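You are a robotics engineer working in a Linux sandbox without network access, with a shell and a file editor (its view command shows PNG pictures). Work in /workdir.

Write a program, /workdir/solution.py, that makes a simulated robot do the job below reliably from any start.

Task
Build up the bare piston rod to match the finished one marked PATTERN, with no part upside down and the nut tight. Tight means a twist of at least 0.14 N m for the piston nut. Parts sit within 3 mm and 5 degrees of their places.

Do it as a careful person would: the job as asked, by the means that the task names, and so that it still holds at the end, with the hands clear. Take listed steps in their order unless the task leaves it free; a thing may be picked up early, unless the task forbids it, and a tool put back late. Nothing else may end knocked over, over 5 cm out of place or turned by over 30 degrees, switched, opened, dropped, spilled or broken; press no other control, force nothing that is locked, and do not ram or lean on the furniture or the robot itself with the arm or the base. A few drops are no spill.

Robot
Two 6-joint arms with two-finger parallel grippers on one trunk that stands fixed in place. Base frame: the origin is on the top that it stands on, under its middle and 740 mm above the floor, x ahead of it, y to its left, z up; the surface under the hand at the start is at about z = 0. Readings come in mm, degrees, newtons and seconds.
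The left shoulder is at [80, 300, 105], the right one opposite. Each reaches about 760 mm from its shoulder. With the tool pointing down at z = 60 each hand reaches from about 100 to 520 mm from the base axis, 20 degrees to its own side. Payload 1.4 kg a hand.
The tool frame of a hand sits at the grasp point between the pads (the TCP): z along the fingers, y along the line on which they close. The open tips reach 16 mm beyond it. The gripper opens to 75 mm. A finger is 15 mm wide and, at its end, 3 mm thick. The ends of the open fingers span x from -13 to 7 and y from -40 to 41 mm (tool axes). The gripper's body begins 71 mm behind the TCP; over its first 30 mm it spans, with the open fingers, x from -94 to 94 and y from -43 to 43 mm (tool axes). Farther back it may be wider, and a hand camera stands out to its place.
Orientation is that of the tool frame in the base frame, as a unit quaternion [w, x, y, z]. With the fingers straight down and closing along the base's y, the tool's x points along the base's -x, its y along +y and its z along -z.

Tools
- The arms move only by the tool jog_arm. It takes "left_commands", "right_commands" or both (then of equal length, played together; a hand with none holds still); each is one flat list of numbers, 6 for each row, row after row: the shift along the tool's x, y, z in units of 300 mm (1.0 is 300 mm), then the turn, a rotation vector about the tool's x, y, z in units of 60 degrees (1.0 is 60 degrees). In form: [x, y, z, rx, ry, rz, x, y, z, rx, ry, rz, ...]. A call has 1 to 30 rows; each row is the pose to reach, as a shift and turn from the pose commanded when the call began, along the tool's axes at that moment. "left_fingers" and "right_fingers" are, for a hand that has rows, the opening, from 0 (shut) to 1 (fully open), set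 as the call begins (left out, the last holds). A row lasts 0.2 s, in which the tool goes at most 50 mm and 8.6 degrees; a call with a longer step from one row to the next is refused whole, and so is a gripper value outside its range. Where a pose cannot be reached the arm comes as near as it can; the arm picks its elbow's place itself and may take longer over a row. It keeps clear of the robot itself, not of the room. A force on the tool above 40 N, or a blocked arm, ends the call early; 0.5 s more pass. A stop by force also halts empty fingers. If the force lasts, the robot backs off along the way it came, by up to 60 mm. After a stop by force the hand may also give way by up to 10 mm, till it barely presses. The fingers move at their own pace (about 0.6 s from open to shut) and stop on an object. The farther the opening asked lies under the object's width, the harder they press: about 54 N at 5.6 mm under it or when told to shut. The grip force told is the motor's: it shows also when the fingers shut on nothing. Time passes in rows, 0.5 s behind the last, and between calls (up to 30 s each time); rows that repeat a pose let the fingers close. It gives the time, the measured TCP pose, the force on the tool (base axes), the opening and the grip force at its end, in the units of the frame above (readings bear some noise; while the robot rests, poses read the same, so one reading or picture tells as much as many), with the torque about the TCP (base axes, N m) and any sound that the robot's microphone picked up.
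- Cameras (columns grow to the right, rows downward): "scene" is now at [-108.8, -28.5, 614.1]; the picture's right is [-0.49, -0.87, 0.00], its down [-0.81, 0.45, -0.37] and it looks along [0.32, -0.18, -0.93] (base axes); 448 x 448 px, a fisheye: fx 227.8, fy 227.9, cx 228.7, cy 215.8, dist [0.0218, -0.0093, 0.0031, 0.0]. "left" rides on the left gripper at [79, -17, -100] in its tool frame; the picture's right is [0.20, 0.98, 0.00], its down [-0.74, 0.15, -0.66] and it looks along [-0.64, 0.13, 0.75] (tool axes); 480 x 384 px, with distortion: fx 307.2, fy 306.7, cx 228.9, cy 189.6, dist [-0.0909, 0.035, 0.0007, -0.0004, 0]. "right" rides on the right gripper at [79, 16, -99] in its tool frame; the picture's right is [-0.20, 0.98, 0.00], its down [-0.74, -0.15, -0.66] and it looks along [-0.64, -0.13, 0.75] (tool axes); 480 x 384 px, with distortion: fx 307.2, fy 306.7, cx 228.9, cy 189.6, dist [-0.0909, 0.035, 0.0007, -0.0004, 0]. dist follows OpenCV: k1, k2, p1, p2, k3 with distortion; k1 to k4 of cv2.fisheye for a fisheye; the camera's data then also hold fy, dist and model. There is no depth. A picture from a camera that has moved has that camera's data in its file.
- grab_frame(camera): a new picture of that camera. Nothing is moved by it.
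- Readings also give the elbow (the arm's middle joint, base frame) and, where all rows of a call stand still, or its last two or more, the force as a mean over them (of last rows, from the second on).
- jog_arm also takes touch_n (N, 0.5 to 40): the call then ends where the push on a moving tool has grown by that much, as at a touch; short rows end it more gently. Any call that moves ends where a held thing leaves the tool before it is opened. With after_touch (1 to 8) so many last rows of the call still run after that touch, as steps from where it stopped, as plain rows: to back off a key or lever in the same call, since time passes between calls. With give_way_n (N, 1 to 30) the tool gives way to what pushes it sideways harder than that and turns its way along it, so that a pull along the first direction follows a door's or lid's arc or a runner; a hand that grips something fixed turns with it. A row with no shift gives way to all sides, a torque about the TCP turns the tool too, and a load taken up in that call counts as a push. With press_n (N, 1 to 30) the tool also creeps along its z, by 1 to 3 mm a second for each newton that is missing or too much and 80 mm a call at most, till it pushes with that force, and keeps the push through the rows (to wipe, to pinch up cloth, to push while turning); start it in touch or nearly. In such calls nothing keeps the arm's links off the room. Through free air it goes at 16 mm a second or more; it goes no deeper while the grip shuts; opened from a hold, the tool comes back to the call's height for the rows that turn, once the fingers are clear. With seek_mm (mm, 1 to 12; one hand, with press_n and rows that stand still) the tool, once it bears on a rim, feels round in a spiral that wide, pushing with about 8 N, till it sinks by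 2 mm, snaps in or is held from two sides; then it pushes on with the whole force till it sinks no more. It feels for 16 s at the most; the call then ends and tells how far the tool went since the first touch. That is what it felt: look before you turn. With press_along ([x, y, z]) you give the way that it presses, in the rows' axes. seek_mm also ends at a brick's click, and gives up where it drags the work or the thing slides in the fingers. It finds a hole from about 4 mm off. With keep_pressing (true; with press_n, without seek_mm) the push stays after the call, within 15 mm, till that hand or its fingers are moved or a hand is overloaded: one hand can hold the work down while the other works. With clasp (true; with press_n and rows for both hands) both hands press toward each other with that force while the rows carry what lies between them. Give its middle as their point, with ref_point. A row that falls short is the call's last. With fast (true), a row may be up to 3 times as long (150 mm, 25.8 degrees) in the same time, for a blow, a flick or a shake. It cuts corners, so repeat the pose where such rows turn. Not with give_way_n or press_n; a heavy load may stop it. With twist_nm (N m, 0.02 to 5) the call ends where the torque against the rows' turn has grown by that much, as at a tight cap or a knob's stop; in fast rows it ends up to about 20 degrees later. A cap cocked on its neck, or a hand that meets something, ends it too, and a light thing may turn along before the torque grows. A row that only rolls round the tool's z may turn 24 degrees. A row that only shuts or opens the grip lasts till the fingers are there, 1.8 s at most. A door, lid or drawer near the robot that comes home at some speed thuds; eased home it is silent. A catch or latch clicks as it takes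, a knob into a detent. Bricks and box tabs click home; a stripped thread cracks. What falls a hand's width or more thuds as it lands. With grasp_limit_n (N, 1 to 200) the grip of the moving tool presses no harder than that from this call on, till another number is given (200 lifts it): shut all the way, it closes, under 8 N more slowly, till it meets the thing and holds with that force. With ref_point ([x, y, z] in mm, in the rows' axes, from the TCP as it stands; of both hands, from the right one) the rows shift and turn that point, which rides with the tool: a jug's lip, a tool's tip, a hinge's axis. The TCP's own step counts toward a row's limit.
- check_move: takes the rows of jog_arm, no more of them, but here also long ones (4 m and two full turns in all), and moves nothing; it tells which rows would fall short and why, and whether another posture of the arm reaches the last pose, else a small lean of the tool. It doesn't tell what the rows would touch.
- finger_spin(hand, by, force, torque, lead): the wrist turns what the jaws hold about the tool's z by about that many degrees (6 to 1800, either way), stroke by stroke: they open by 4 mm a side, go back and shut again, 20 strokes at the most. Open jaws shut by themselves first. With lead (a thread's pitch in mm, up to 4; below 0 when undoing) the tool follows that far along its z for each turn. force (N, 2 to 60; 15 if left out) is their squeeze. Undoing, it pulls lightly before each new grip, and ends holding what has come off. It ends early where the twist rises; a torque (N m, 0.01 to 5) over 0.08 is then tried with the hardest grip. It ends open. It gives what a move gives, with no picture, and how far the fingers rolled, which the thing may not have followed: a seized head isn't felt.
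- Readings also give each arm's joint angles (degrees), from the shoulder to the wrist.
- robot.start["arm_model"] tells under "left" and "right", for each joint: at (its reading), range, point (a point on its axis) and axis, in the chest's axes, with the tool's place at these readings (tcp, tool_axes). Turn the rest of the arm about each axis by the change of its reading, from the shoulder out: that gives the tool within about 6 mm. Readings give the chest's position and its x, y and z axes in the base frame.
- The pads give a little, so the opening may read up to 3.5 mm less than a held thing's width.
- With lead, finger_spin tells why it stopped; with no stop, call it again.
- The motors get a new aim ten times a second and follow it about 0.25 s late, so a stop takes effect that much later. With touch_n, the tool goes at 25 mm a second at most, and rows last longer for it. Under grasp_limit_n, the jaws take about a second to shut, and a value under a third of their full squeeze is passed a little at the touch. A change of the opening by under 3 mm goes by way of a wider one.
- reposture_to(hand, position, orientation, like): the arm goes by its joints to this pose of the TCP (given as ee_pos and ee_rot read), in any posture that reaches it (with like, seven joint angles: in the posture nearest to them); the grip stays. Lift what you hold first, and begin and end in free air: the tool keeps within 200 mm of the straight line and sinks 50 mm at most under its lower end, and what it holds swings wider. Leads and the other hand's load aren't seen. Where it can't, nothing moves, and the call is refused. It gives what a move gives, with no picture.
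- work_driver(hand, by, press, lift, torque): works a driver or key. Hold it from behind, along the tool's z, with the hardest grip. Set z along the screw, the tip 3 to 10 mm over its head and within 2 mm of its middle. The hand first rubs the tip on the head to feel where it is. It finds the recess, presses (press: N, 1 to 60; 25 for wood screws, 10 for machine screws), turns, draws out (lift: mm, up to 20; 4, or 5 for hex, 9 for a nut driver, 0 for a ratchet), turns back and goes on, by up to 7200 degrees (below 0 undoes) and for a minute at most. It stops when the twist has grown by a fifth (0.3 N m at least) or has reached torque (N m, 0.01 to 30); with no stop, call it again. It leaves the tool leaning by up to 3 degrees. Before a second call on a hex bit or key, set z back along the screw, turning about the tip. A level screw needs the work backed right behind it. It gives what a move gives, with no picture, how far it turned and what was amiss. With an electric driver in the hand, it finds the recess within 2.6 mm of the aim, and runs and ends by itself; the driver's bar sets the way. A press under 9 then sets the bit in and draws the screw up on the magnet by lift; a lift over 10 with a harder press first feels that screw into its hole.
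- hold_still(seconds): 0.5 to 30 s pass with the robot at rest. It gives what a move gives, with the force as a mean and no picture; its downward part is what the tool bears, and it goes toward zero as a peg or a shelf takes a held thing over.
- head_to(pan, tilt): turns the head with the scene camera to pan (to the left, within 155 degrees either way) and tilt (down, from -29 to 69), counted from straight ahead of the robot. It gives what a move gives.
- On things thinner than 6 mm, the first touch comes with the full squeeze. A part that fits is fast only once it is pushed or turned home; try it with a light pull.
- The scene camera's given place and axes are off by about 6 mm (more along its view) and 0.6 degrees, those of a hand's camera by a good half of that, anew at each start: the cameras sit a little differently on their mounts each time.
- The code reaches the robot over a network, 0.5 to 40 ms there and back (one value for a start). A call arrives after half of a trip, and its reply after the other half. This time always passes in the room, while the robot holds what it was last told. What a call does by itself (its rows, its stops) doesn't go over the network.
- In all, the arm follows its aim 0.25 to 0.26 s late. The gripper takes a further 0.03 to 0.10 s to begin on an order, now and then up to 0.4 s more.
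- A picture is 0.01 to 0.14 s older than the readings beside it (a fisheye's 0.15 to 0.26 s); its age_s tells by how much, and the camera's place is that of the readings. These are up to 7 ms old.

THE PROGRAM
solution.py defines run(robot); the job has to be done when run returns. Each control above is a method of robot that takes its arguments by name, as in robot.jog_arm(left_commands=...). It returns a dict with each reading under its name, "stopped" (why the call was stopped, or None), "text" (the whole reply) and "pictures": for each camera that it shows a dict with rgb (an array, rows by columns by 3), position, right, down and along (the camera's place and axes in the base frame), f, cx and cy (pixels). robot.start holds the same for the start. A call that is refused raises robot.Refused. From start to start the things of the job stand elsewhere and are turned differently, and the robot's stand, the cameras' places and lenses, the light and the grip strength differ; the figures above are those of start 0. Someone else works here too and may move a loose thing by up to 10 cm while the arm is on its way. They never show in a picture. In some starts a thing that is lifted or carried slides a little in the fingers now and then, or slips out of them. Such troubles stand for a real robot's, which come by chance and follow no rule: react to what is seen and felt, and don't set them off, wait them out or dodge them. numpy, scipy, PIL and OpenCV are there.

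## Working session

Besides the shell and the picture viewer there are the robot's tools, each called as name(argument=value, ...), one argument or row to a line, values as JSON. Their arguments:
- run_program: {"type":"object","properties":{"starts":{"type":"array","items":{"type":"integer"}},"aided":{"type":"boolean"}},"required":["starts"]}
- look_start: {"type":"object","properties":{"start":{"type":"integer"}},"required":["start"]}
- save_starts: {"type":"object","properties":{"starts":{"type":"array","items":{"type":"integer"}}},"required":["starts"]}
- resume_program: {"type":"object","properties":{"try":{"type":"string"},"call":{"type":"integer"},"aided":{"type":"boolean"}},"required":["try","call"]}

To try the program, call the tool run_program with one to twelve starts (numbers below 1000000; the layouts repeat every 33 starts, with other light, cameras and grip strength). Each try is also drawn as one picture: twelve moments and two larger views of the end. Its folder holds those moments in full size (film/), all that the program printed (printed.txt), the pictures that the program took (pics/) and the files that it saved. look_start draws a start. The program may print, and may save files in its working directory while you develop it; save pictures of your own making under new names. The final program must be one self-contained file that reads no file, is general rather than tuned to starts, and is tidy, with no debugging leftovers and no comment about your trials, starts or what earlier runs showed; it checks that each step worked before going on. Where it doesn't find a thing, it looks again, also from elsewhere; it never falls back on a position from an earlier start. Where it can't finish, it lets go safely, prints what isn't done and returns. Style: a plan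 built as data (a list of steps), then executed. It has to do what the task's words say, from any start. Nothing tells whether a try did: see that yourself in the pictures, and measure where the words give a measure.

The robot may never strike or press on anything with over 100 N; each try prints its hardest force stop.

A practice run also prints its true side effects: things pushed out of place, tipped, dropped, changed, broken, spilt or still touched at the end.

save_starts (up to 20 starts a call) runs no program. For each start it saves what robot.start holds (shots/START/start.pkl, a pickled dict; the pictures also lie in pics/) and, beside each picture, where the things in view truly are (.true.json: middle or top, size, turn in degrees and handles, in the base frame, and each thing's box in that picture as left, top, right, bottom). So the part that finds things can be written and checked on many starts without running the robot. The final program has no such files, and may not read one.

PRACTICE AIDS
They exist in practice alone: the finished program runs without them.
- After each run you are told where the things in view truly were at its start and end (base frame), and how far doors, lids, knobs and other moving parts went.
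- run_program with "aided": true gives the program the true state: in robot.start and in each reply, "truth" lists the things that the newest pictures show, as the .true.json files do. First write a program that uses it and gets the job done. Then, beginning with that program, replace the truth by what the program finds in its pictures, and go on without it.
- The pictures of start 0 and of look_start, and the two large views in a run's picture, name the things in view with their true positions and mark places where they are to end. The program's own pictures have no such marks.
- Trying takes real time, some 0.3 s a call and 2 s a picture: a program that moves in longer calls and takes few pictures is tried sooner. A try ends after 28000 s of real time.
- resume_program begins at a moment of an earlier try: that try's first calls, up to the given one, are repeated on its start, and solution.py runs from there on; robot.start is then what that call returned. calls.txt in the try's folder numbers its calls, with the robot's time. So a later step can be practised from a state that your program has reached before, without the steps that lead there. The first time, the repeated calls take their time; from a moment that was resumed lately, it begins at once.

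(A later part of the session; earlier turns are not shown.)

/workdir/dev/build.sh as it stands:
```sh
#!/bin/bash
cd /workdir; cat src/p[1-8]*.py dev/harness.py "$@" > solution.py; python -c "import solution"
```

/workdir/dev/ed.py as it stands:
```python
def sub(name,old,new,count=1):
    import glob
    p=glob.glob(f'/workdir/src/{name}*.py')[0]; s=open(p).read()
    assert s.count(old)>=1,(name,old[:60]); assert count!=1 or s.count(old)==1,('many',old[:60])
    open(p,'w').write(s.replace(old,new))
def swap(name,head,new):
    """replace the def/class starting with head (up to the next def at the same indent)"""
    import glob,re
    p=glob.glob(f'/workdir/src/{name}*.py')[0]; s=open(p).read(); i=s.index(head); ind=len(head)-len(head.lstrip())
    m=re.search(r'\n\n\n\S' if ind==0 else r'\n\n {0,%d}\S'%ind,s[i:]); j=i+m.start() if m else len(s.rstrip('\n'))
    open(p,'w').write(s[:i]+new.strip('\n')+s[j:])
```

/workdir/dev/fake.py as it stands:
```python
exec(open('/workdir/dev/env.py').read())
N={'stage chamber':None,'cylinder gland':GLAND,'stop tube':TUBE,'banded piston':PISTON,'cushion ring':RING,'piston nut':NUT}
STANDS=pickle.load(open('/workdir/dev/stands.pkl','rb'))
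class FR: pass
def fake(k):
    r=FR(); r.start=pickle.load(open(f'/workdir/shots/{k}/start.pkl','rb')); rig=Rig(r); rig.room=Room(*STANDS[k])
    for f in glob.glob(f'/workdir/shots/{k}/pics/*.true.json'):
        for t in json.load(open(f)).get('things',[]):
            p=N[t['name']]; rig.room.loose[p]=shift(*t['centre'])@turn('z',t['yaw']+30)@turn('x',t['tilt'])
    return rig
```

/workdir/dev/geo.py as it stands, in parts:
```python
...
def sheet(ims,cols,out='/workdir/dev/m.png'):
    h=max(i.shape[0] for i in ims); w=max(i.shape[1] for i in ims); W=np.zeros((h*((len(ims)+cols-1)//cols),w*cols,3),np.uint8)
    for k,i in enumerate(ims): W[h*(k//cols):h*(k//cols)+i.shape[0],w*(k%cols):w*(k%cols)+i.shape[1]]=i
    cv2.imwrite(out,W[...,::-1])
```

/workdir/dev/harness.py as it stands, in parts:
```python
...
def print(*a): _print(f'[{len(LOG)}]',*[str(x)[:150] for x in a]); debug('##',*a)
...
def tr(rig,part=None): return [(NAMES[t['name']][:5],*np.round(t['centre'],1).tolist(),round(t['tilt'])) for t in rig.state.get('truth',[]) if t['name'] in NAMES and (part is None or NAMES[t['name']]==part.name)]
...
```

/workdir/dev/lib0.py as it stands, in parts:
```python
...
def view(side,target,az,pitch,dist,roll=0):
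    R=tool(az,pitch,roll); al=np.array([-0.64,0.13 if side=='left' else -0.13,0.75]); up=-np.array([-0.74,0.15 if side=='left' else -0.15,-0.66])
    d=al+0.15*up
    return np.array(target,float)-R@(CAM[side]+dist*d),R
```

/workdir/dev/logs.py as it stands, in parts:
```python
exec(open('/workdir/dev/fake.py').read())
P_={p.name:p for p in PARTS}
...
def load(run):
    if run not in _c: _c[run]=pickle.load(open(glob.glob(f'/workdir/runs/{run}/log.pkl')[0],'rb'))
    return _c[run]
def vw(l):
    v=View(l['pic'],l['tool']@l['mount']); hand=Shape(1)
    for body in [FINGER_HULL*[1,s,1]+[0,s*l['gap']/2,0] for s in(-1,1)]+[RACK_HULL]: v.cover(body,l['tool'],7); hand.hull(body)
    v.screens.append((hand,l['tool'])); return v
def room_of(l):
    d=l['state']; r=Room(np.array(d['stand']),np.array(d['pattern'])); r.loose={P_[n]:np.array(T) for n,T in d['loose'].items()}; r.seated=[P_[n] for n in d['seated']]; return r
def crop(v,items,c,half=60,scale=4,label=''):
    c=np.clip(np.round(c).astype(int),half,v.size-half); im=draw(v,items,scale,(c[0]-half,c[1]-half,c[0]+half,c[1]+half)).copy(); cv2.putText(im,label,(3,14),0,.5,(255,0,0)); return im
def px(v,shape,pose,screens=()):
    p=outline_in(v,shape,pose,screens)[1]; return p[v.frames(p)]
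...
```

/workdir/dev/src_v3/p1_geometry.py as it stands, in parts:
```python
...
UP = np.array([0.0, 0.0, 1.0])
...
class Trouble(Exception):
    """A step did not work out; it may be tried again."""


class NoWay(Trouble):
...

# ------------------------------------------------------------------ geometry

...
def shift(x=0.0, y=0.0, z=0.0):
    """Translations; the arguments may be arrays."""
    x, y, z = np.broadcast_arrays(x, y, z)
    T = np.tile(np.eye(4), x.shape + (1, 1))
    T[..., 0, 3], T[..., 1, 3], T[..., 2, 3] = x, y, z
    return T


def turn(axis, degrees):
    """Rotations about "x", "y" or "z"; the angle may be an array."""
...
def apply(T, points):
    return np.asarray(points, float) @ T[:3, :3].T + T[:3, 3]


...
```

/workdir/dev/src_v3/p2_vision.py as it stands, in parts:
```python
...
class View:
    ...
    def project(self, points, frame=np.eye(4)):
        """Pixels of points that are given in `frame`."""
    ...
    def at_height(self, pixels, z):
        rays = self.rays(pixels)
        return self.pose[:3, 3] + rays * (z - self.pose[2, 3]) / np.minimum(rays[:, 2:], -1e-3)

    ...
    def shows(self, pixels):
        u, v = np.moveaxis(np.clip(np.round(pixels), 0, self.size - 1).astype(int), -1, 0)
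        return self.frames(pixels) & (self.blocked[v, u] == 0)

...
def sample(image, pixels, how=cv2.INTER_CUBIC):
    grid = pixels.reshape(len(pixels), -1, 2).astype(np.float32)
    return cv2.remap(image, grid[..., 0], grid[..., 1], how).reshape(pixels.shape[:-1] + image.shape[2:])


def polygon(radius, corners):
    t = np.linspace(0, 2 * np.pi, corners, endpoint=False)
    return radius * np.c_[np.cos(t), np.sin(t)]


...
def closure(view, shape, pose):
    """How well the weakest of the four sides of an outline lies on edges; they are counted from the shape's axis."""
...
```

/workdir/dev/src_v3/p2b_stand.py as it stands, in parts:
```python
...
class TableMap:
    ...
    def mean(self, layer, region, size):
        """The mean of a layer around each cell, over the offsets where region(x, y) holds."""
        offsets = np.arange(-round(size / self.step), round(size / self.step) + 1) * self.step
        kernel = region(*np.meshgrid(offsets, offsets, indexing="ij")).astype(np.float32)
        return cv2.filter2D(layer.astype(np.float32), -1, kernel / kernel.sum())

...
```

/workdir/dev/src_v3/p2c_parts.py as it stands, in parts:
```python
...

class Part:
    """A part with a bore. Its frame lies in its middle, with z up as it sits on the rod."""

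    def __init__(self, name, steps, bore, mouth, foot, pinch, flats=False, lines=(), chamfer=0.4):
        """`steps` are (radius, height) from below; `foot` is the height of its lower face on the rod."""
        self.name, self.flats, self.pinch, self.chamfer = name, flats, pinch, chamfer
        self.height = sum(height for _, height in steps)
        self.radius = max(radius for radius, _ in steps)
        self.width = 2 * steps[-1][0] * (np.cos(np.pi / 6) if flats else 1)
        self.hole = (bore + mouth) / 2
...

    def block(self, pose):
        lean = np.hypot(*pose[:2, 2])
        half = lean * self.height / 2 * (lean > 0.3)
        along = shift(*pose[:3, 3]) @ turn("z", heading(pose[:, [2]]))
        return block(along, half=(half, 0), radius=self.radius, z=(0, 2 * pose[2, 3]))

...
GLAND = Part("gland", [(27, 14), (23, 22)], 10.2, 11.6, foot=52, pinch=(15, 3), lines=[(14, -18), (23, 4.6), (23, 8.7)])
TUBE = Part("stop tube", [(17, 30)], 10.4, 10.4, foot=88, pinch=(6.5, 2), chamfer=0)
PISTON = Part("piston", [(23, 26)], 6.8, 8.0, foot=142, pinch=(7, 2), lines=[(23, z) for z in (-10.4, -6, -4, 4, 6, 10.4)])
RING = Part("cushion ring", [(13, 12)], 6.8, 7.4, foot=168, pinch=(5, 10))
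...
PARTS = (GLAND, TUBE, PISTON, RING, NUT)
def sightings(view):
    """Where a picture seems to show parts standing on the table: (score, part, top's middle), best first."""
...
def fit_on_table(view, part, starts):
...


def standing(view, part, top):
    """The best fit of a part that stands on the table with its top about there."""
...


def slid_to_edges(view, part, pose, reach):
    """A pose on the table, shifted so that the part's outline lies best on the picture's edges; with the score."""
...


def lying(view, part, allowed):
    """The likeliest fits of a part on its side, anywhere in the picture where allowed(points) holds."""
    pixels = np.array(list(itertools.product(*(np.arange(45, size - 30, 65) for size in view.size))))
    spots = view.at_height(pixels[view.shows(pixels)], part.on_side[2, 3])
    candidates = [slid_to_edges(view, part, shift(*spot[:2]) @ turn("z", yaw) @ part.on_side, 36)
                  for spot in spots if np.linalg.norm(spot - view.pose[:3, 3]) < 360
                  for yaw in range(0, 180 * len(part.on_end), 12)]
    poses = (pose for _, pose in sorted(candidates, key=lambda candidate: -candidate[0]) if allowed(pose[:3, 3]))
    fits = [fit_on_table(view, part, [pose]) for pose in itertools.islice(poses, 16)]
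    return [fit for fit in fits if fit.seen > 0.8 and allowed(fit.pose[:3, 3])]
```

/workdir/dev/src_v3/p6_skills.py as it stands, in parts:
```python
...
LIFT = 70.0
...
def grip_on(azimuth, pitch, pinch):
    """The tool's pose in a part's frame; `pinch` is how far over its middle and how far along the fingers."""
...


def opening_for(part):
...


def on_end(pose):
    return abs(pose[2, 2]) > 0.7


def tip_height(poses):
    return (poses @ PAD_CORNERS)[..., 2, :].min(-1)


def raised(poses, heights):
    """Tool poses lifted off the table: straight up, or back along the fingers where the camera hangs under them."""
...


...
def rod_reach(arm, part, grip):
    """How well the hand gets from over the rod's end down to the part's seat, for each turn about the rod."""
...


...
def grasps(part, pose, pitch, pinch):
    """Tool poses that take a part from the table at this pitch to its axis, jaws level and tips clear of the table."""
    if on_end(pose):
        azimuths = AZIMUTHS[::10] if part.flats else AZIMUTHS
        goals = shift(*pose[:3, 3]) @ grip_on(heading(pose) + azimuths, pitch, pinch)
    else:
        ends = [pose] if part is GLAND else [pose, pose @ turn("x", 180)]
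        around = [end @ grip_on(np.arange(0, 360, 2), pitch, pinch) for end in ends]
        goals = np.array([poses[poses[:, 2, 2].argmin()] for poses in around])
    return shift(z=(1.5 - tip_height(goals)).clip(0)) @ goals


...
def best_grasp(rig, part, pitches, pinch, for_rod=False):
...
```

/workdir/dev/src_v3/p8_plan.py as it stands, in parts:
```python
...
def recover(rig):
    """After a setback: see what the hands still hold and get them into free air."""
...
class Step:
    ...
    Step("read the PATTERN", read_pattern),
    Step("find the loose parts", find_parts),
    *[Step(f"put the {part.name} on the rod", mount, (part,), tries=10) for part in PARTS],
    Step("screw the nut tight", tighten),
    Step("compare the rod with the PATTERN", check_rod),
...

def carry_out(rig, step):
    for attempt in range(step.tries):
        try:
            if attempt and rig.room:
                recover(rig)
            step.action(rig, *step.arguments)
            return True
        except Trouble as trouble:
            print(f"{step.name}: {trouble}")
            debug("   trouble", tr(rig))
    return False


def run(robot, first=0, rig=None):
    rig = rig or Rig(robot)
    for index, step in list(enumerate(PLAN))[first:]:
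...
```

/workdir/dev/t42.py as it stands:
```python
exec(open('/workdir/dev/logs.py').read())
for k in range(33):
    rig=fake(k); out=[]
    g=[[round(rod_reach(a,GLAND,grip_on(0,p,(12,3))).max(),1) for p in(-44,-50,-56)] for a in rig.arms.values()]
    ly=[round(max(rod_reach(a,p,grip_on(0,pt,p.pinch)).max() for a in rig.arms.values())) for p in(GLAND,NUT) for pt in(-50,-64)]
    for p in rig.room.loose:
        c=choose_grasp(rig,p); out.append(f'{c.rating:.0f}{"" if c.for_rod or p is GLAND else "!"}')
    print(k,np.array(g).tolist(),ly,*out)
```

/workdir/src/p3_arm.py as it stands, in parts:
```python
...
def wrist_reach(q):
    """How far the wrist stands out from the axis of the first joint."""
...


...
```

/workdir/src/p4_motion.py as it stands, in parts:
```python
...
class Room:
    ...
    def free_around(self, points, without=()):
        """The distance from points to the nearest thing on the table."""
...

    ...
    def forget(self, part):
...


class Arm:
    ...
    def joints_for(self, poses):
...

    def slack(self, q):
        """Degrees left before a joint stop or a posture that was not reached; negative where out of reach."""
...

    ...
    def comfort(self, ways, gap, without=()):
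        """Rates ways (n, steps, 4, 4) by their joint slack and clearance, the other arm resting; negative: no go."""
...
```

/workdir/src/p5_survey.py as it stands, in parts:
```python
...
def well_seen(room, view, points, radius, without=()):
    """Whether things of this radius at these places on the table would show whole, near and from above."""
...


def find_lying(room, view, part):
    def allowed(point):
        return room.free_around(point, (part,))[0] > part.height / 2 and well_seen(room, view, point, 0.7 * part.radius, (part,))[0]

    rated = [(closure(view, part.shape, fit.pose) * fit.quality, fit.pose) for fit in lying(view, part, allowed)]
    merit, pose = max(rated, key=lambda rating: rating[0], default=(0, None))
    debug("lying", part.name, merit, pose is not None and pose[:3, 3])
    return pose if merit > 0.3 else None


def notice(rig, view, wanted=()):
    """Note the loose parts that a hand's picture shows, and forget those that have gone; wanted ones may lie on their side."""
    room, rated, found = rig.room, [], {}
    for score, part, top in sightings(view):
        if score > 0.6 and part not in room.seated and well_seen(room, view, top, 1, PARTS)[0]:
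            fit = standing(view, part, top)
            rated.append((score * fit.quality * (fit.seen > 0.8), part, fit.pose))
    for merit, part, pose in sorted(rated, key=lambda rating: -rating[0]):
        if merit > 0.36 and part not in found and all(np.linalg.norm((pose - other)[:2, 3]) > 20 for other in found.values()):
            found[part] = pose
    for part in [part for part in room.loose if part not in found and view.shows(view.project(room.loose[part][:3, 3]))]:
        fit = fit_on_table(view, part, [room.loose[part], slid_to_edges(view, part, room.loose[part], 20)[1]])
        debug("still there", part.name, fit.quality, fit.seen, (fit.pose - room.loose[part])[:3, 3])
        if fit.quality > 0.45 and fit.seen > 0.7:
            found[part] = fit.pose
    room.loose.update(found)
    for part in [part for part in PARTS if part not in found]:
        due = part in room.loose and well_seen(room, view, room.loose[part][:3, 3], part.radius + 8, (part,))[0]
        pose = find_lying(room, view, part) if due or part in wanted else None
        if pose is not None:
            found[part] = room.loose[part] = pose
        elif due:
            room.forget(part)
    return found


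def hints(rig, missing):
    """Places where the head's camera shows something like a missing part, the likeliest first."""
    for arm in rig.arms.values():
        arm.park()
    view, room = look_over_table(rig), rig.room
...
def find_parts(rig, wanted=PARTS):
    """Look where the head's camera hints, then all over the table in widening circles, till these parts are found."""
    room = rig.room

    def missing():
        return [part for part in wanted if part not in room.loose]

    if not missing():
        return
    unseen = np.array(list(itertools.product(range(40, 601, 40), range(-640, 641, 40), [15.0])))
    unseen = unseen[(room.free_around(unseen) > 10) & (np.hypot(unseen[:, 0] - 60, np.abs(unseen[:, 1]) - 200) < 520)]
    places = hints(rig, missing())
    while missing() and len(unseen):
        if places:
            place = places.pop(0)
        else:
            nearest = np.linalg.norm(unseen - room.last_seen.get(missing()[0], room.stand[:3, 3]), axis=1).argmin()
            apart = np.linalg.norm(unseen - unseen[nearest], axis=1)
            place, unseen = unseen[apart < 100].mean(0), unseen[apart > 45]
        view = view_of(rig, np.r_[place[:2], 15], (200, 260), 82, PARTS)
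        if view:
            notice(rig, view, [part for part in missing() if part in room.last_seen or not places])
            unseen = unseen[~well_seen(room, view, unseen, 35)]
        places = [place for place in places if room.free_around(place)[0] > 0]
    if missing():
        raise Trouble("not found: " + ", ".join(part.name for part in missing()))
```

```bash
cd /workdir && cat > /tmp/e2.py <<'EOF'
import sys; sys.path.insert(0,'/workdir/dev')
from ed import *
sub('p2c','lines=[(23, z) for z in (-10.4, -6, -4, 4, 6, 10.4)]','lines=[(23.3, z) for z in (-9, -6, -3, 3, 6, 9)]')
swap('p2c','def lying(','''
def paleness(view, part, pose):
    """How much greyer the top of a lying part is than the table around it."""
    ridge = apply(pose, np.outer(np.linspace(-0.3, 0.3, 7) * part.height, UP)) + pose[2, 3] * UP
    around = pose[:3, 3] * [1, 1, 0] + np.c_[polygon(1.5 * part.radius + 10, 16), np.zeros(16)]
    top, table = (np.log(sample(view.rgb, view.project(points)[None])[0] + 8.0) for points in (ridge, around))
    if on_end(pose) or top.mean() < np.median(table) - 0.6:
        return 0.0
    return np.median(table @ [1, 0, -1]) - np.mean(top @ [1, 0, -1])


def find_tumbled(view, part, allowed):
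    """A part's pose, on its side or on end, anywhere in the picture where allowed(point) holds; or None."""
    pixels = np.array(list(itertools.product(*(np.arange(45, size - 30, 65) for size in view.size))))
    stances = [turn("z", yaw) @ part.on_side for yaw in range(0, 180 * len(part.on_end), 12)]
    stances += [stance @ spin for stance in part.on_end for spin in part.spins]
    candidates = [slid_to_edges(view, part, shift(*spot[:2]) @ stance, 36)
                  for spot in view.at_height(pixels[view.shows(pixels)], part.radius)
                  if np.linalg.norm(spot - view.pose[:3, 3]) < 360 for stance in stances]
    poses = (pose for _, pose in sorted(candidates, key=lambda candidate: -candidate[0]) if allowed(pose[:3, 3]))
    fits = [fit_on_table(view, part, [pose]) for pose in itertools.islice(poses, 20)]
    fits = [fit for fit in fits if fit.seen > 0.8 and fit.quality > 0.4 and allowed(fit.pose[:3, 3])
            and max(closure(view, part.shape, fit.pose), paleness(view, part, fit.pose)) > 0.3]
    debug("tumbled", part.name, [(round(fit.quality, 2), round(fit.support), fit.pose[:3, 3].round().tolist()) for fit in sorted(fits, key=lambda f: -f.support)[:2]])
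    return max(fits, key=lambda fit: fit.support).pose if fits else None
''')
sub('p6','''def on_end(pose):
    return abs(pose[2, 2]) > 0.7


''','')
sub('p2c','class Part:\n','''def on_end(pose):
    return abs(pose[2, 2]) > 0.7


class Part:
''')
sub('p2c','''    def block(self, pose):''','''    def table_under(self, pose):
        """The table's height, as it follows from the pose in which the part is seen."""
        return pose[2, 3] - (self.on_end[0] if on_end(pose) else self.on_side)[2, 3]

    def block(self, pose):''')
sub('p6','(1.5 - tip_height(goals)).clip(0)','(1.5 + max(part.table_under(pose), 0) - tip_height(goals)).clip(0)')
swap('p5','def find_lying(','@@@')
sub('p5','@@@\n\n\n','')
swap('p5','def notice(','''
def notice(rig, view, wanted=()):
    """Note the loose parts that a hand's picture shows, and forget those that have gone; wanted ones may lie on their side."""
    def may_lie_at(point):
        return room.free_around(point, (part,))[0] > part.height / 2 and well_seen(room, view, point, 0.7 * part.radius, (part,))[0]

    room, rated, found = rig.room, [], {}
    for score, part, top in sightings(view):
        if score > 0.6 and part not in room.seated and well_seen(room, view, top, 1, PARTS)[0]:
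            fit = standing(view, part, top)
            rated.append((score * fit.quality * (fit.seen > 0.8), part, fit.pose))
    for merit, part, pose in sorted(rated, key=lambda rating: -rating[0]):
        if merit > 0.36 and part not in found and all(np.linalg.norm((pose - other)[:2, 3]) > 20 for other in found.values()):
            found[part] = pose
    for part, pose in room.loose.items():
        if part not in found and on_end(pose) and view.shows(view.project(pose[:3, 3])):
            fit = fit_on_table(view, part, [pose, slid_to_edges(view, part, pose, 20)[1]])
            debug("still there", part.name, fit.quality, fit.seen, (fit.pose - room.loose[part])[:3, 3])
            if fit.quality > 0.45 and fit.seen > 0.7:
                found[part] = fit.pose
    room.loose.update(found)
    for part in [part for part in PARTS if part not in found]:
        due = part in room.loose and well_seen(room, view, room.loose[part][:3, 3], part.radius + 8, (part,))[0]
        pose = find_tumbled(view, part, may_lie_at) if due or part in wanted else None
        if pose is not None:
            found[part] = room.loose[part] = pose
        elif due:
            room.forget(part)
    return found
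''')
sub('p1','''    """A step did not work out; it may be tried again."""
''','''    """A step did not work out; it may be tried again."""
    tries_used = 1
''')
sub('p1','''# ------------------------------------------------------------------ geometry''','''class Lost(Trouble):
    """A part was not found anywhere on the table."""
    tries_used = 3


# ------------------------------------------------------------------ geometry''')
sub('p5','raise Trouble("not found: "','raise Lost("not found: "')
swap('p8','def carry_out(','''
def carry_out(rig, step):
    used = 0
    while used < step.tries:
        try:
            if used and rig.room:
                recover(rig)
            step.action(rig, *step.arguments)
            return True
        except Trouble as trouble:
            print(f"{step.name}: {trouble}")
            debug("   trouble", tr(rig))
            used += trouble.tries_used
    return False
''')
sub('p1','tries_used = 3','tries_used = 5')
sub('p8','Step("find the loose parts", find_parts),','Step("find the loose parts", find_parts, tries=8),')
sub('p8','tries=10)','tries=12)')
sub('p8','Step("screw the nut tight", tighten),','Step("screw the nut tight", tighten, tries=6),')
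EOF
python /tmp/e2.py && cat > dev/t60.py <<'EOF'
exec(open('/workdir/dev/logs.py').read())
import multiprocessing as mp, collections
D=pickle.load(open('/workdir/dev/lying.pkl','rb')); R=pickle.load(open('/workdir/dev/lying_fits.pkl','rb'))
def debug(*a): pass
def job(r):
    d=D[r['k']]; v=vw(d); room=room_of(d); part=P_[r['part']]
    off=0
    for t in d['truth']:
        p=N[t['name']]
        if p is not part and p not in room.loose and t['centre'][2]<40: room.loose[p]=shift(*t['centre'])
    def allowed(point): return room.free_around(point,(part,))[0]>part.height/2 and well_seen(room,v,point,.7*part.radius,(part,))[0]
    T=find_tumbled(v,part,allowed); ts=[t for t in d['truth'] if N[t['name']] is part]
    if T is None: return r['k'],part.name,r['pos'],'none',0
    err=np.linalg.norm((T[:3,3]-ts[0]['centre'])[:2]) if ts else 999
    ok=err<36 and on_end(T)==(not 60<ts[0]['tilt']<120)
    return r['k'],part.name,r['pos'],'ok' if ok else 'WRONG',T
if __name__=='__main__':
    with mp.Pool(2) as p: O=p.map(job,[r for i,r in enumerate(R) if r['pos'] or (not r['has'])],4)
    print(sorted(collections.Counter(o[1:4] for o in O).items()))
    ims=[]
    for k,n,pos,res,T in O:
        if res=='WRONG': v=vw(D[k]); ims.append(crop(v,[(px(v,P_[n].shape,T),(0,255,0))],v.project(T[:3,3]),60,3,f'{k} {n}'))
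    if ims: sheet(ims[:24],6)
EOF
OMP_NUM_THREADS=1 OPENBLAS_NUM_THREADS=1 timeout 570 python dev/t60.py
```

```text
[(('cushion ring', False, 'none'), 68), (('cushion ring', False, 'ok'), 6), (('cushion ring', np.True_, 'ok'), 5), (('gland', False, 'none'), 65), (('gland', False, 'ok'), 3), (('gland', np.True_, 'none'), 1), (('gland', np.True_, 'ok'), 14), (('nut', False, 'WRONG'), 1), (('nut', False, 'none'), 57), (('nut', False, 'ok'), 2), (('nut', np.True_, 'none'), 5), (('nut', np.True_, 'ok'), 35), (('piston', False, 'none'), 46), (('piston', False, 'ok'), 4), (('piston', np.True_, 'none'), 7), (('piston', np.True_, 'ok'), 27), (('stop tube', False, 'none'), 70), (('stop tube', False, 'ok'), 2), (('stop tube', np.True_, 'ok'), 7)]
```

```bash
cd /workdir && OMP_NUM_THREADS=1 timeout 500 python dev/t42.py; dev/build.sh dev/full.py && tail -3 solution.py
```

```text
0 [[14.8, 16.5, 16.9], [13.9, 16.4, 17.1]] [17, 17, 17, 17]
1 [[14.8, 15.3, 15.3], [13.3, 13.4, 16.8]] [15, 17, 16, 17] 19 13 13 14 9
2 [[11.0, 11.6, 16.1], [13.6, 14.7, 17.1]] [15, 17, 16, 17] 19 10 9 10 11
3 [[14.5, 14.9, 14.9], [13.3, 14.2, 17.1]] [15, 16, 16, 17] 19 9 9 13
4 [[12.9, 13.0, 15.8], [14.2, 16.4, 16.6]] [16, 17, 17, 17] 19 14 14 10 3
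5 [[10.7, 14.4, 17.1], [13.5, 14.8, 12.3]] [15, 17, 16, 17] 19 12 12
6 [[15.1, 15.9, 16.6], [13.8, 14.5, 17.1]] [16, 17, 17, 17]
7 [[12.9, 16.2, 17.1], [7.8, 9.0, 13.8]] [16, 17, 17, 17] 19 7 11 12 19!
8 [[11.5, 12.2, 16.5], [13.3, 15.2, 17.1]] [15, 17, 16, 17] 19 10 6 11 10
9 [[14.9, 15.6, 14.9], [12.7, 12.8, 14.2]] [16, 17, 16, 17] 19 13 3 13 13
10 [[14.3, 17.1, 17.1], [13.5, 16.5, 16.7]] [17, 17, 17, 17] 19 12 13 13 13
11 [[10.7, 14.7, 14.4], [14.8, 15.5, 16.7]] [16, 17, 16, 17] 19 14 10 14 14
12 [[13.6, 15.8, 17.1], [0.5, 11.5, 10.6]] [16, 17, 16, 17] 19 11 11 12
13 [[6.6, 12.8, 12.0], [14.9, 15.6, 17.1]] [16, 17, 16, 17] 19 14 9 8 6
14 [[13.5, 16.5, 16.7], [14.3, 17.1, 17.1]] [17, 17, 17, 17] 19 13 13 13
15 [[6.2, 6.6, 9.1], [12.7, 15.3, 17.1]] [15, 17, 17, 17] 19 11 12 4 12
16 [[12.4, 16.1, 16.7], [13.8, 16.1, 17.1]] [16, 17, 17, 17]
17 [[14.3, 16.0, 16.2], [13.1, 13.3, 16.9]] [16, 17, 17, 17]
18 [[-0.0, 6.7, 10.2], [11.9, 14.0, 15.4]] [14, 16, 15, 17] 19 9 8 10
19 [[-3.8, 5.8, 6.0], [12.2, 14.5, 16.5]] [14, 17, 16, 17] 19 12 12 9
20 [[13.5, 16.4, 17.1], [13.6, 16.1, 12.6]] [16, 17, 17, 17] 19 13 10 12 13
21 [[10.3, 10.5, 13.8], [13.3, 15.6, 17.1]] [15, 17, 17, 17] 19 12 13 19!
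22 [[14.7, 15.5, 15.6], [13.5, 13.7, 17.1]] [15, 17, 16, 17]
23 [[14.8, 17.1, 17.1], [13.1, 13.3, 14.9]] [17, 17, 17, 17] 18 11 14 13 13
24 [[14.5, 17.1, 17.1], [14.0, 14.3, 15.4]] [17, 17, 17, 17] 19 13 13 9 12
25 [[14.3, 16.3, 16.5], [14.9, 15.6, 15.9]] [16, 16, 17, 17] 19 14 12 14 14
26 [[14.6, 15.8, 15.0], [12.8, 12.9, 16.5]] [16, 17, 16, 17] 19 13 14 14 12
27 [[-3.2, 0.1, 7.2], [13.8, 16.1, 17.1]] [16, 17, 17, 17] 19 4 13 12 6
28 [[12.6, 15.8, 17.1], [8.4, 7.6, 13.8]] [15, 17, 17, 17] 19 7 11 12 12
29 [[12.2, 15.2, 16.9], [14.3, 14.6, 16.5]] [15, 17, 17, 17] 19 12 11 12 12
30 [[13.1, 16.0, 17.1], [14.7, 17.1, 17.1]] [17, 17, 17, 17] 19 13 14 12 9
31 [[13.1, 16.0, 14.5], [14.0, 16.6, 17.1]] [16, 17, 17, 17] 19 10 13 11! 13
32 [[5.5, 5.8, 13.9], [8.7, 11.5, 13.3]] [11, 11, 13, 16] 19 19! 6 5 5
    rig=Rig(s); restore(rig,STATE); return rig
RANGES={'left': [[-148.0, 173.0], [-88.0, 118.0], [0.0, 0.0], [2.0, 175.0], [-88.0, 88.0], [2.0, 178.0], [-118.0, 118.0]], 'right': [[-148.0, 173.0], [-88.0, 118.0], [0.0, 0.0], [2.0, 175.0], [-88.0, 88.0], [2.0, 178.0], [-118.0, 118.0]]}
run=guarded(run)
```

```bash
cd /workdir && cat > /tmp/t.py <<'EOF'
exec(open('/workdir/dev/logs.py').read())
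for k in (7,21,31,32,9,4,15,27):
    rig=fake(k)
    for p in rig.room.loose:
        if p is GLAND: continue
        g=best_grasp(rig,p,(-20,-25,-30,-35),p.pinch,True)
        if g.rating>6: continue
        print(k,p.name,rig.room.loose[p][:2,3],'stand',rig.room.stand[:2,3],'pattern',rig.room.pattern[:2,3],round(g.rating,1))
        for arm in rig.arms.values():
            for pitch in (-20,-25,-30,-35):
                goals=grasps(p,rig.room.loose[p],pitch,p.pinch); W=raised(goals[:,None],[0,30,LIFT]); r=arm.comfort(W,opening_for(p),("table",p)); i=r.argmax(); q=arm.joints_for(W[i])
                print('    ',arm.side,pitch,r.max().round(1),'slack',arm.slack(q).min().round(1),q[0].round(),'reach',wrist_reach(q).round(),'later',rod_reach(arm,p,grip_on(0,pitch,p.pinch)).max().round(1))
EOF
OMP_NUM_THREADS=1 python /tmp/t.py
```

```text
7 nut [419. -63.] stand [378.  75.] pattern [621. 234.] 2.1
     left -20 -15.4 slack -13.9 [  54.   38.   83.   45.  105. -132.] reach [441. 441. 441.] later -0.9
     left -25 -15.2 slack -13.7 [  55.   37.   88.   39.  109. -132.] reach [433. 433. 433.] later 5.6
     left -30 -15.2 slack -13.7 [  56.   35.   93.   32.  113. -132.] reach [426. 426. 426.] later 9.5
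     left -35 -9.3 slack -7.8 [30. 62. 46. 74. 55. 85.] reach [502. 502. 502.] later 10.6
     right -20 13.3 slack 11.5 [20. 40. 80. 62. 70. 84.] reach [429. 429. 429.] later -14.7
     right -25 13.0 slack 11.6 [19. 41. 80. 62. 65. 82.] reach [430. 430. 430.] later -8.5
     right -30 12.1 slack 11.5 [17. 43. 80. 63. 60. 80.] reach [432. 432. 432.] later -2.0
     right -35 10.9 slack 11.0 [16. 45. 79. 64. 56. 77.] reach [434. 434. 434.] later 1.5
21 nut [ 167. -106.] stand [ 285. -120.] pattern [522.  42.] 0.5
     left -20 -15.4 slack 3.3 [ 88.  44.  72.  70. 109. -70.] reach [442. 442. 442.] later -9.2
     left -25 -0.1 slack 1.4 [ 90.  47.  70.  72. 113. -67.] reach [446. 446. 446.] later -4.2
     left -30 -2.4 slack -0.9 [ 91.  50.  68.  75. 118. -65.] reach [450. 450. 450.] later -0.9
     left -35 -5.0 slack -3.5 [ 92.  52.  65.  78. 122. -62.] reach [454. 454. 454.] later 6.1
     right -20 8.0 slack 11.7 [ 83.   8. 127.  56. 107. -56.] reach [258. 258. 258.] later 0.1
     right -25 -0.4 slack 1.1 [ 68.  26. 106.  72.  96. -12.] reach [328. 328. 328.] later 4.9
     right -30 -0.9 slack 0.6 [ 47.  28. 107.  73.  77.  23.] reach [325. 325. 325.] later 8.5
     right -35 -3.5 slack -2.0 [  97.  -20.  159.   31.  124. -107.] reach [147. 147. 147.] later 11.2
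31 cushion ring [94. 39.] stand [231. -18.] pattern [471. 144.] 2.0
     left -20 3.0 slack 4.3 [ 72.  27. 101.  69.  81.  26.] reach [348. 348. 348.] later 1.8
     left -25 -0.9 slack 0.6 [ 94.  31.  98.  73. 102. -26.] reach [356. 356. 356.] later 6.4
     left -30 -0.7 slack 0.8 [ 57. -12. 151.  27.  63. 117.] reach [187. 187. 187.] later 8.8
     left -35 -1.0 slack 0.5 [ 63.  33. 101.  74.  68.  36.] reach [349. 349. 349.] later 10.5
     right -20 2.3 slack 10.0 [ 68.  11. 123.  40.  71. 108.] reach [298. 298. 298.] later 1.6
     right -25 -1.2 slack 0.3 [70. 40. 84. 74. 71. 46.] reach [404. 404. 404.] later 6.7
     right -30 -1.4 slack 0.1 [67. 41. 85. 74. 67. 48.] reach [402. 402. 402.] later 10.6
     right -35 -0.7 slack 0.8 [65. 41. 86. 74. 62. 51.] reach [397. 397. 397.] later 11.8
32 stop tube [ 127. -136.] stand [ 231. -165.] pattern [471.   0.] 1.5
     left -20 -0.2 slack 1.3 [ 94.  46.  69.  70. 109. -77.] reach [452. 452. 452.] later -17.1
     left -25 -1.0 slack 0.5 [  94.   29.  100.   41.  113. -115.] reach [388. 388. 388.] later -9.8
     left -30 -2.6 slack -1.1 [  96.   28.  103.   37.  118. -114.] reach [383. 383. 383.] later -3.6
     left -35 3.2 slack 4.0 [ 65.  28. 106.  32.  57. 114.] reach [379. 379. 379.] later -2.0
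     right -20 8.4 slack 6.8 [ 77.  12. 122.  65.  96. -15.] reach [268. 268. 268.] later -3.4
     right -25 4.8 slack 5.1 [ 82.  15. 121.  67. 100. -21.] reach [272. 272. 272.] later -0.8
     right -30 1.4 slack 2.3 [ 83.  20. 118.  70. 101. -20.] reach [283. 283. 283.] later 2.3
     right -35 -0.3 slack 1.2 [ 48.  22. 118.  71.  75.  23.] reach [283. 283. 283.] later 5.0
32 cushion ring [321.  54.] stand [ 231. -165.] pattern [471.   0.] 4.9
     left -20 16.9 slack 24.5 [ 27.  21. 110.  48.  70.  92.] reach [341. 341. 341.] later -16.8
     left -25 16.1 slack 21.8 [ 25.  25. 106.  51.  65.  84.] reach [352. 352. 352.] later -9.4
     left -30 15.1 slack 17.3 [ 24.  30. 101.  56.  61.  75.] reach [367. 367. 367.] later -1.8
     left -35 13.8 slack 25.4 [ 21.  22. 117.  40.  55.  93.] reach [327. 327. 327.] later -0.4
     right -20 12.6 slack 13.1 [ 67.  40.  80.  61. 110. -88.] reach [431. 431. 431.] later -2.8
     right -25 9.6 slack 8.3 [ 68.  45.  74.  66. 115. -80.] reach [444. 444. 444.] later -0.7
     right -30 8.3 slack 7.7 [ 70.  46.  73.  66. 119. -78.] reach [446. 446. 446.] later 2.0
     right -35 6.7 slack 6.8 [ 71.  48.  72.  68. 124. -75.] reach [448. 448. 448.] later 4.4
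32 nut [ 399. -292.] stand [ 231. -165.] pattern [471.   0.] 5.5
     left -20 -91.5 slack -90.0 [ 55.  nan  nan  nan  77. 142.] reach [nan nan nan] later -16.9
     left -25 -91.5 slack -90.0 [ 54.  nan  nan  nan  74. 142.] reach [nan nan nan] later -9.5
     left -30 -91.5 slack -90.0 [ 53.  nan  nan  nan  71. 142.] reach [nan nan nan] later -2.4
     left -35 -91.5 slack -90.0 [ 53.  nan  nan  nan  67. 143.] reach [nan nan nan] later -1.0
     right -20 17.1 slack 19.3 [-15.  23. 107.  54.  70.  79.] reach [343. 343. 343.] later -3.2
     right -25 16.4 slack 19.0 [-17.  24. 107.  54.  66.  76.] reach [345. 345. 345.] later -0.7
     right -30 15.2 slack 18.4 [-19.  27. 106.  55.  61.  74.] reach [348. 348. 348.] later 2.1
     right -35 13.8 slack 17.5 [-21.  29. 106.  56.  57.  71.] reach [351. 351. 351.] later 4.6
9 piston [465. 107.] stand [330.  27.] pattern [570. 189.] 3.0
     left -20 12.6 slack 18.2 [  38.   37.   85.   55.  110. -100.] reach [423. 423. 423.] later -0.4
     left -25 4.1 slack 4.8 [ 39.  48.  69.  69. 115. -79.] reach [455. 455. 455.] later 2.6
     left -30 1.2 slack 4.1 [ 41.  49.  68.  70. 119. -77.] reach [457. 457. 457.] later 8.1
     left -35 -0.7 slack 0.8 [ 10.  29. 107.  30.  58. 117.] reach [381. 381. 381.] later 12.1
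     right -20 -13.5 slack -12.0 [  53.   57.   50.   60.  106. -130.] reach [509. 509. 509.] later -2.9
     right -25 -6.4 slack -4.9 [  55.   58.   51.   58.  111. -123.] reach [511. 511. 511.] later -0.7
     right -30 -4.4 slack -2.9 [ 34.  56.  55.  53.  64. 121.] reach [509. 509. 509.] later 5.9
     right -35 2.5 slack 2.9 [ 33.  60.  50.  56.  57. 114.] reach [517. 517. 517.] later 10.2
4 nut [440. -94.] stand [327. -24.] pattern [564. 132.] 3.1
     left -20 -21.1 slack -19.6 [ 39.  45.  71.  49.  76. 138.] reach [472. 472. 472.] later -2.3
     left -25 -21.0 slack -19.5 [ 38.  43.  78.  41.  73. 138.] reach [463. 463. 463.] later -0.2
     left -30 -21.3 slack -19.8 [ 37.  41.  84.  33.  69. 138.] reach [455. 455. 455.] later 6.3
     left -35 -21.9 slack -20.4 [ 36.  40.  90.  25.  65. 138.] reach [448. 448. 448.] later 11.1
     right -20 10.5 slack 19.1 [15. 34. 90. 53. 70. 99.] reach [407. 407. 407.] later 0.1
     right -25 2.8 slack 20.7 [14. 34. 92. 51. 65. 97.] reach [405. 405. 405.] later 3.5
     right -30 -0.0 slack 1.5 [  44.   26.  108.   33.  117. -117.] reach [368. 368. 368.] later 8.7
     right -35 -6.6 slack 23.8 [10. 36. 95. 47. 55. 94.] reach [403. 403. 403.] later 12.6
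15 cushion ring [353. -24.] stand [ 339. -120.] pattern [579.  42.] 4.4
     left -20 16.9 slack 19.4 [35. 35. 88. 54. 70. 97.] reach [414. 414. 414.] later -24.2
     left -25 16.1 slack 21.3 [33. 36. 89. 53. 65. 96.] reach [412. 412. 412.] later -9.8
     left -30 15.1 slack 17.0 [31. 40. 84. 57. 60. 87.] reach [425. 425. 425.] later -3.8
     left -35 13.8 slack 17.6 [30. 42. 84. 57. 55. 85.] reach [425. 425. 425.] later -2.3
     right -20 12.5 slack 18.5 [ 58.  32.  94.  55. 110. -88.] reach [393. 393. 393.] later 3.0
     right -25 4.0 slack 8.8 [28. 40. 82. 65. 66. 72.] reach [419. 419. 419.] later 7.1
     right -30 3.6 slack 7.3 [26. 42. 81. 67. 62. 70.] reach [423. 423. 423.] later 9.3
     right -35 3.2 slack 5.5 [25. 45. 79. 69. 57. 67.] reach [426. 426. 426.] later 11.0
27 stop tube [325. -79.] stand [ 315. -165.] pattern [549.  -6.] 4.6
     left -20 11.3 slack 15.5 [43. 41. 78. 58. 70. 99.] reach [439. 439. 439.] later -51.1
     left -25 11.7 slack 14.0 [ 42.  38.  86.  51.  66. 104.] reach [426. 426. 426.] later -27.6
     left -30 11.8 slack 15.1 [ 40.  38.  88.  48.  61. 103.] reach [424. 424. 424.] later -13.7
     left -35 11.9 slack 16.1 [ 39.  38.  90.  45.  56. 102.] reach [422. 422. 422.] later -7.2
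     right -20 7.8 slack 8.5 [ 54.  32.  93.  65. 107. -59.] reach [382. 382. 382.] later 0.0
     right -25 4.1 slack 18.1 [  58.   15.  120.   41.  115. -100.] reach [311. 311. 311.] later 5.0
     right -30 4.1 slack 20.1 [ 60.  16. 121.  39. 120. -98.] reach [309. 309. 309.] later 8.7
     right -35 3.7 slack 14.3 [  62.   14.  127.   31.  124. -104.] reach [295. 295. 295.] later 11.6
27 nut [ 149. -149.] stand [ 315. -165.] pattern [549.  -6.] 5.9
     left -20 8.2 slack 14.6 [ 67.  37.  84.  54.  71. 103.] reach [426. 426. 426.] later -44.2
     left -25 -4.4 slack 15.9 [ 65.  37.  87.  51.  65. 102.] reach [423. 423. 423.] later -23.3
     left -30 -13.1 slack 17.2 [ 63.  38.  89.  48.  60. 101.] reach [421. 421. 421.] later -13.4
     left -35 -1.3 slack 0.2 [  95.   32.  101.   34.  123. -113.] reach [396. 396. 396.] later -6.3
     right -20 9.9 slack 8.1 [ 72.  11. 124.  63.  98. -22.] reach [261. 261. 261.] later 0.5
     right -25 6.4 slack 5.4 [ 74.  15. 121.  67.  99. -21.] reach [273. 273. 273.] later 5.3
     right -30 2.1 slack 2.7 [ 74.  20. 118.  70. 101. -19.] reach [284. 284. 284.] later 8.9
     right -35 -1.6 slack -0.1 [ 75.  25. 115.  73. 102. -17.] reach [294. 294. 294.] later 11.7
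```

run_program(
  starts=[47,49,50,86,88,89,90,91,92,94,95,63],
  aided=true,
)

```text
start 47: the program ran to its end; ended at 629 s after 354 calls; force stops 0; side effects: none; picture: runs/019_start47/film.png
truly, at the start (base frame, mm): cylinder gland middle [136.0, 84.0, 18.0], turned -115.0 degrees; stop tube middle [330.0, -352.0, 15.0], turned 173.0 degrees; banded piston middle [330.0, -188.0, 13.0], turned 171.0 degrees; cushion ring middle [217.0, 222.0, 6.0], turned 167.0 degrees; piston nut middle [184.0, -72.0, 9.0], turned 130.0 degrees
truly, at the end (base frame, mm): cylinder gland middle [280.0, -25.0, 70.0], turned -151.0 degrees; stop tube middle [280.0, -25.0, 103.0], turned -123.0 degrees; banded piston middle [280.0, -25.0, 155.0], turned -167.0 degrees; cushion ring middle [280.0, -25.0, 174.0], turned -100.0 degrees; piston nut middle [280.0, -25.0, 189.0], turned -178.0 degrees
[216] put the nut on the rod: the nut does not go onto the rod
[354] Done.
[354] calls 354 real 1010

start 49: the program ran to its end; ended at 819 s after 540 calls; force stops 0; side effects: none; picture: runs/019_start49/film.png
truly, at the start (base frame, mm): 
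truly, at the end (base frame, mm): cylinder gland middle [230.0, -75.0, 70.0], turned -135.0 degrees; stop tube middle [230.0, -75.0, 103.0], turned 102.0 degrees; banded piston middle [230.0, -75.0, 155.0], turned 85.0 degrees; cushion ring middle [230.0, -75.0, 174.0], turned 40.0 degrees; piston nut middle [230.0, -75.0, 189.0], turned 9.0 degrees
[185] put the cushion ring on the rod: the right arm was stopped on its way: stopped in row 23 (right hand): the held thing left the tool; the commanded pos
[203] put the cushion ring on the rod: the left arm was stopped on its way: stopped in row 9 (left hand): the held thing left the tool; the commanded pose i
[223] put the cushion ring on the rod: the left arm was stopped: stopped in row 12 (left hand): the held thing left the tool; the commanded pose is now the 
[278] put the nut on the rod: the right arm finds no clear way
[540] Done.
[540] calls 540 real 1278

start 50: the program ran to its end; ended at 723 s after 454 calls; force stops 0; side effects: none; picture: runs/019_start50/film.png
truly, at the start (base frame, mm): 
truly, at the end (base frame, mm): cylinder gland middle [330.0, 25.0, 70.0], turned 134.0 degrees; stop tube middle [330.0, 25.0, 103.0], turned 93.0 degrees; banded piston middle [330.0, 25.0, 155.0], turned -62.0 degrees; cushion ring middle [330.0, 25.0, 174.0], turned -19.0 degrees; piston nut middle [330.0, 25.0, 189.0], turned -61.0 degrees
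[454] Done.
[454] calls 454 real 1119

start 86: the program ran to its end; ended at 642 s after 421 calls; force stops 0; side effects: none; picture: runs/019_start86/film.png
truly, at the start (base frame, mm): cylinder gland middle [300.0, 69.0, 18.0], turned -68.0 degrees; stop tube middle [230.0, -168.0, 15.0], turned 65.0 degrees; banded piston middle [126.0, 18.0, 13.0], turned 134.0 degrees; cushion ring middle [399.0, 62.0, 6.0], turned -13.0 degrees; piston nut middle [366.0, -282.0, 9.0], turned 135.0 degrees
truly, at the end (base frame, mm): cylinder gland middle [230.0, -25.0, 70.0], turned -147.0 degrees; stop tube middle [230.0, -25.0, 103.0], turned 57.0 degrees; banded piston middle [230.0, -25.0, 155.0], turned -110.0 degrees; cushion ring middle [230.0, -25.0, 174.0], turned -6.0 degrees; piston nut middle [230.0, -25.0, 189.0], turned -169.0 degrees
[421] Done.
[421] calls 421 real 1061

start 88: the program ran to its end; ended at 730 s after 240 calls; force stops 0; side effects: none; picture: runs/019_start88/film.png
truly, at the start (base frame, mm): 
truly, at the end (base frame, mm): cylinder gland middle [244.0, -200.0, 26.0], turned -147.0 degrees; stop tube middle [191.0, -123.0, 15.0], turned 108.0 degrees; banded piston middle [345.0, 192.0, 13.0], turned 107.0 degrees; cushion ring middle [326.0, -110.0, 6.0], turned 69.0 degrees; piston nut middle [292.0, -178.0, 9.0], turned 133.0 degrees
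[75] put the gland on the rod: the left arm was stopped on its way: stopped in row 22 (left hand): the held thing left the tool; the commanded pose is now 
[110] put the gland on the rod: the gland is not where it was
[119] put the gland on the rod: the gland is not where it was
[135] put the gland on the rod: the gland is not where it was
[151] put the gland on the rod: the gland is not where it was
[161] put the gland on the rod: the gland is not where it was
[175] put the gland on the rod: the gland is not where it was
[185] put the gland on the rod: the gland is not where it was
[199] put the gland on the rod: the gland is not where it was
[212] put the gland on the rod: the gland is not where it was
[224] put the gland on the rod: the gland is not where it was
[238] put the gland on the rod: the gland is not where it was
[238] Not done: put the gland on the rod; put the stop tube on the rod; put the piston on the rod; put the cushion ring on the rod; put the nut on the rod; 
[240] calls 240 real 1116

start 89: the program ran to its end; ended at 662 s after 377 calls; force stops 0; side effects: none; picture: runs/019_start89/film.png
truly, at the start (base frame, mm): cylinder gland middle [121.0, 166.0, 18.0], turned -18.0 degrees; stop tube middle [285.0, 139.0, 15.0], turned 26.0 degrees; banded piston middle [392.0, 68.0, 13.0], turned -23.0 degrees; cushion ring middle [197.0, -53.0, 6.0], turned -12.0 degrees; piston nut middle [418.0, -275.0, 9.0], turned -169.0 degrees
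truly, at the end (base frame, mm): cylinder gland middle [287.0, 39.0, 70.0], turned 9.0 degrees; stop tube middle [287.0, 39.0, 103.0], turned 13.0 degrees; banded piston middle [287.0, 39.0, 155.0], turned 81.0 degrees; cushion ring middle [286.0, 39.0, 174.0], turned -25.0 degrees; piston nut middle [286.0, 39.0, 189.0], turned -3.0 degrees
[68] put the gland on the rod: the right arm was stopped on its way: stopped in row 1 (right hand): the held thing left the tool; the commanded pose is now
[167] put the piston on the rod: the left arm was stopped: stopped in row 12 (left hand): the held thing left the tool; the commanded pose is now the measur
[377] Done.
[377] calls 377 real 1046

start 90: the program ran to its end; ended at 674 s after 442 calls; force stops 0; side effects: none; picture: runs/019_start90/film.png
truly, at the start (base frame, mm): cylinder gland middle [190.0, 172.0, 18.0], turned -63.0 degrees; stop tube middle [178.0, -86.0, 15.0], turned 106.0 degrees; banded piston middle [374.0, -29.0, 13.0], turned -18.0 degrees; cushion ring middle [227.0, 84.0, 6.0], turned -21.0 degrees; piston nut middle [77.0, 63.0, 9.0], turned -159.0 degrees
truly, at the end (base frame, mm): cylinder gland middle [280.0, 25.0, 70.0], turned -119.0 degrees; stop tube middle [280.0, 25.0, 103.0], turned 81.0 degrees; banded piston middle [280.0, 25.0, 155.0], turned -29.0 degrees; cushion ring middle [280.0, 25.0, 174.0], turned -6.0 degrees; piston nut middle [280.0, 25.0, 189.0], turned 5.0 degrees
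[442] Done.
[442] calls 442 real 1056

start 91: the program ran to its end; ended at 695 s after 385 calls; force stops 0; side effects: none; picture: runs/019_start91/film.png
truly, at the start (base frame, mm): cylinder gland middle [149.0, 82.0, 18.0], turned -102.0 degrees; stop tube middle [383.0, -59.0, 15.0], turned 6.0 degrees; banded piston middle [148.0, -37.0, 13.0], turned -83.0 degrees; cushion ring middle [316.0, 236.0, 6.0], turned 143.0 degrees; piston nut middle [234.0, -165.0, 9.0], turned -51.0 degrees
truly, at the end (base frame, mm): cylinder gland middle [280.0, -25.0, 70.0], turned 144.0 degrees; stop tube middle [280.0, -25.0, 103.0], turned -106.0 degrees; banded piston middle [280.0, -25.0, 155.0], turned 147.0 degrees; cushion ring middle [280.0, -25.0, 174.0], turned -124.0 degrees; piston nut middle [280.0, -25.0, 189.0], turned -177.0 degrees
[69] put the gland on the rod: the right arm was stopped: stopped in row 12 (right hand): the held thing left the tool; the commanded pose is now the measu
[385] Done.
[385] calls 385 real 1099

start 92: the program ran to its end; ended at 860 s after 553 calls; force stops 0; side effects: none; picture: runs/019_start92/film.png
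truly, at the start (base frame, mm): cylinder gland middle [221.0, 173.0, 18.0], turned -62.0 degrees; stop tube middle [418.0, -44.0, 15.0], turned -44.0 degrees; banded piston middle [398.0, 132.0, 13.0], turned 178.0 degrees; cushion ring middle [250.0, 64.0, 6.0], turned 125.0 degrees; piston nut middle [276.0, -200.0, 9.0], turned -101.0 degrees
truly, at the end (base frame, mm): cylinder gland middle [330.0, 25.0, 70.0], turned -62.0 degrees; stop tube middle [330.0, 25.0, 103.0], turned 77.0 degrees; banded piston middle [330.0, 25.0, 155.0], turned 23.0 degrees; cushion ring middle [330.0, 25.0, 174.0], turned 125.0 degrees; piston nut middle [330.0, 25.0, 189.0], turned 118.0 degrees
[77] put the gland on the rod: the right arm was stopped on its way: stopped in row 16 (right hand): the held thing left the tool; the commanded pose is no
[140] put the stop tube on the rod: the left arm was stopped on its way: stopped in row 9 (left hand): the held thing left the tool; the commanded pose is n
[201] put the piston on the rod: the left arm was stopped on its way: stopped in row 30 (left hand): the held thing left the tool; the commanded pose is now
[553] Done.
[553] calls 553 real 1306

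start 94: the program ran to its end; ended at 687 s after 449 calls; force stops 0; side effects: none; picture: runs/019_start94/film.png
truly, at the start (base frame, mm): cylinder gland middle [423.0, 203.0, 18.0], turned -66.0 degrees; stop tube middle [361.0, -161.0, 15.0], turned -145.0 degrees; banded piston middle [202.0, -110.0, 13.0], turned -105.0 degrees; cushion ring middle [497.0, 227.0, 6.0], turned -94.0 degrees
truly, at the end (base frame, mm): cylinder gland middle [380.0, 75.0, 70.0], turned -162.0 degrees; stop tube middle [380.0, 75.0, 103.0], turned -115.0 degrees; banded piston middle [380.0, 75.0, 155.0], turned -60.0 degrees; cushion ring middle [380.0, 75.0, 174.0], turned -105.0 degrees; piston nut middle [380.0, 75.0, 189.0], turned -27.0 degrees
[50] put the gland on the rod: the gland is not where it was
[449] Done.
[449] calls 449 real 1109

start 95: the program ran to its end; ended at 707 s after 448 calls; force stops 0; side effects: none; picture: runs/019_start95/film.png
truly, at the start (base frame, mm): cylinder gland middle [290.0, 208.0, 18.0], turned -81.0 degrees; stop tube middle [243.0, 49.0, 15.0], turned -101.0 degrees; banded piston middle [349.0, -197.0, 13.0], turned -79.0 degrees; piston nut middle [208.0, -156.0, 9.0], turned -60.0 degrees
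truly, at the end (base frame, mm): cylinder gland middle [330.0, 25.0, 70.0], turned -29.0 degrees; stop tube middle [330.0, 25.0, 103.0], turned -107.0 degrees; banded piston middle [330.0, 25.0, 155.0], turned -172.0 degrees; cushion ring middle [330.0, 25.0, 174.0], turned 158.0 degrees; piston nut middle [330.0, 25.0, 189.0], turned -178.0 degrees
[448] Done.
[448] calls 448 real 1079

start 63: the program ran to its end; ended at 657 s after 432 calls; force stops 0; side effects: none; picture: runs/019_start63/film.png
truly, at the start (base frame, mm): cylinder gland middle [96.0, 120.0, 18.0], turned -62.0 degrees; stop tube middle [405.0, -28.0, 15.0], turned 122.0 degrees; banded piston middle [217.0, -297.0, 13.0], turned -94.0 degrees; cushion ring middle [243.0, 101.0, 6.0], turned 164.0 degrees; piston nut middle [136.0, 28.0, 9.0], turned -98.0 degrees
truly, at the end (base frame, mm): cylinder gland middle [230.0, -25.0, 70.0], turned -178.0 degrees; stop tube middle [230.0, -25.0, 103.0], turned 118.0 degrees; banded piston middle [230.0, -25.0, 155.0], turned -51.0 degrees; cushion ring middle [230.0, -25.0, 174.0], turned 158.0 degrees; piston nut middle [230.0, -25.0, 189.0], turned -115.0 degrees
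[432] Done.
[432] calls 432 real 1079
```

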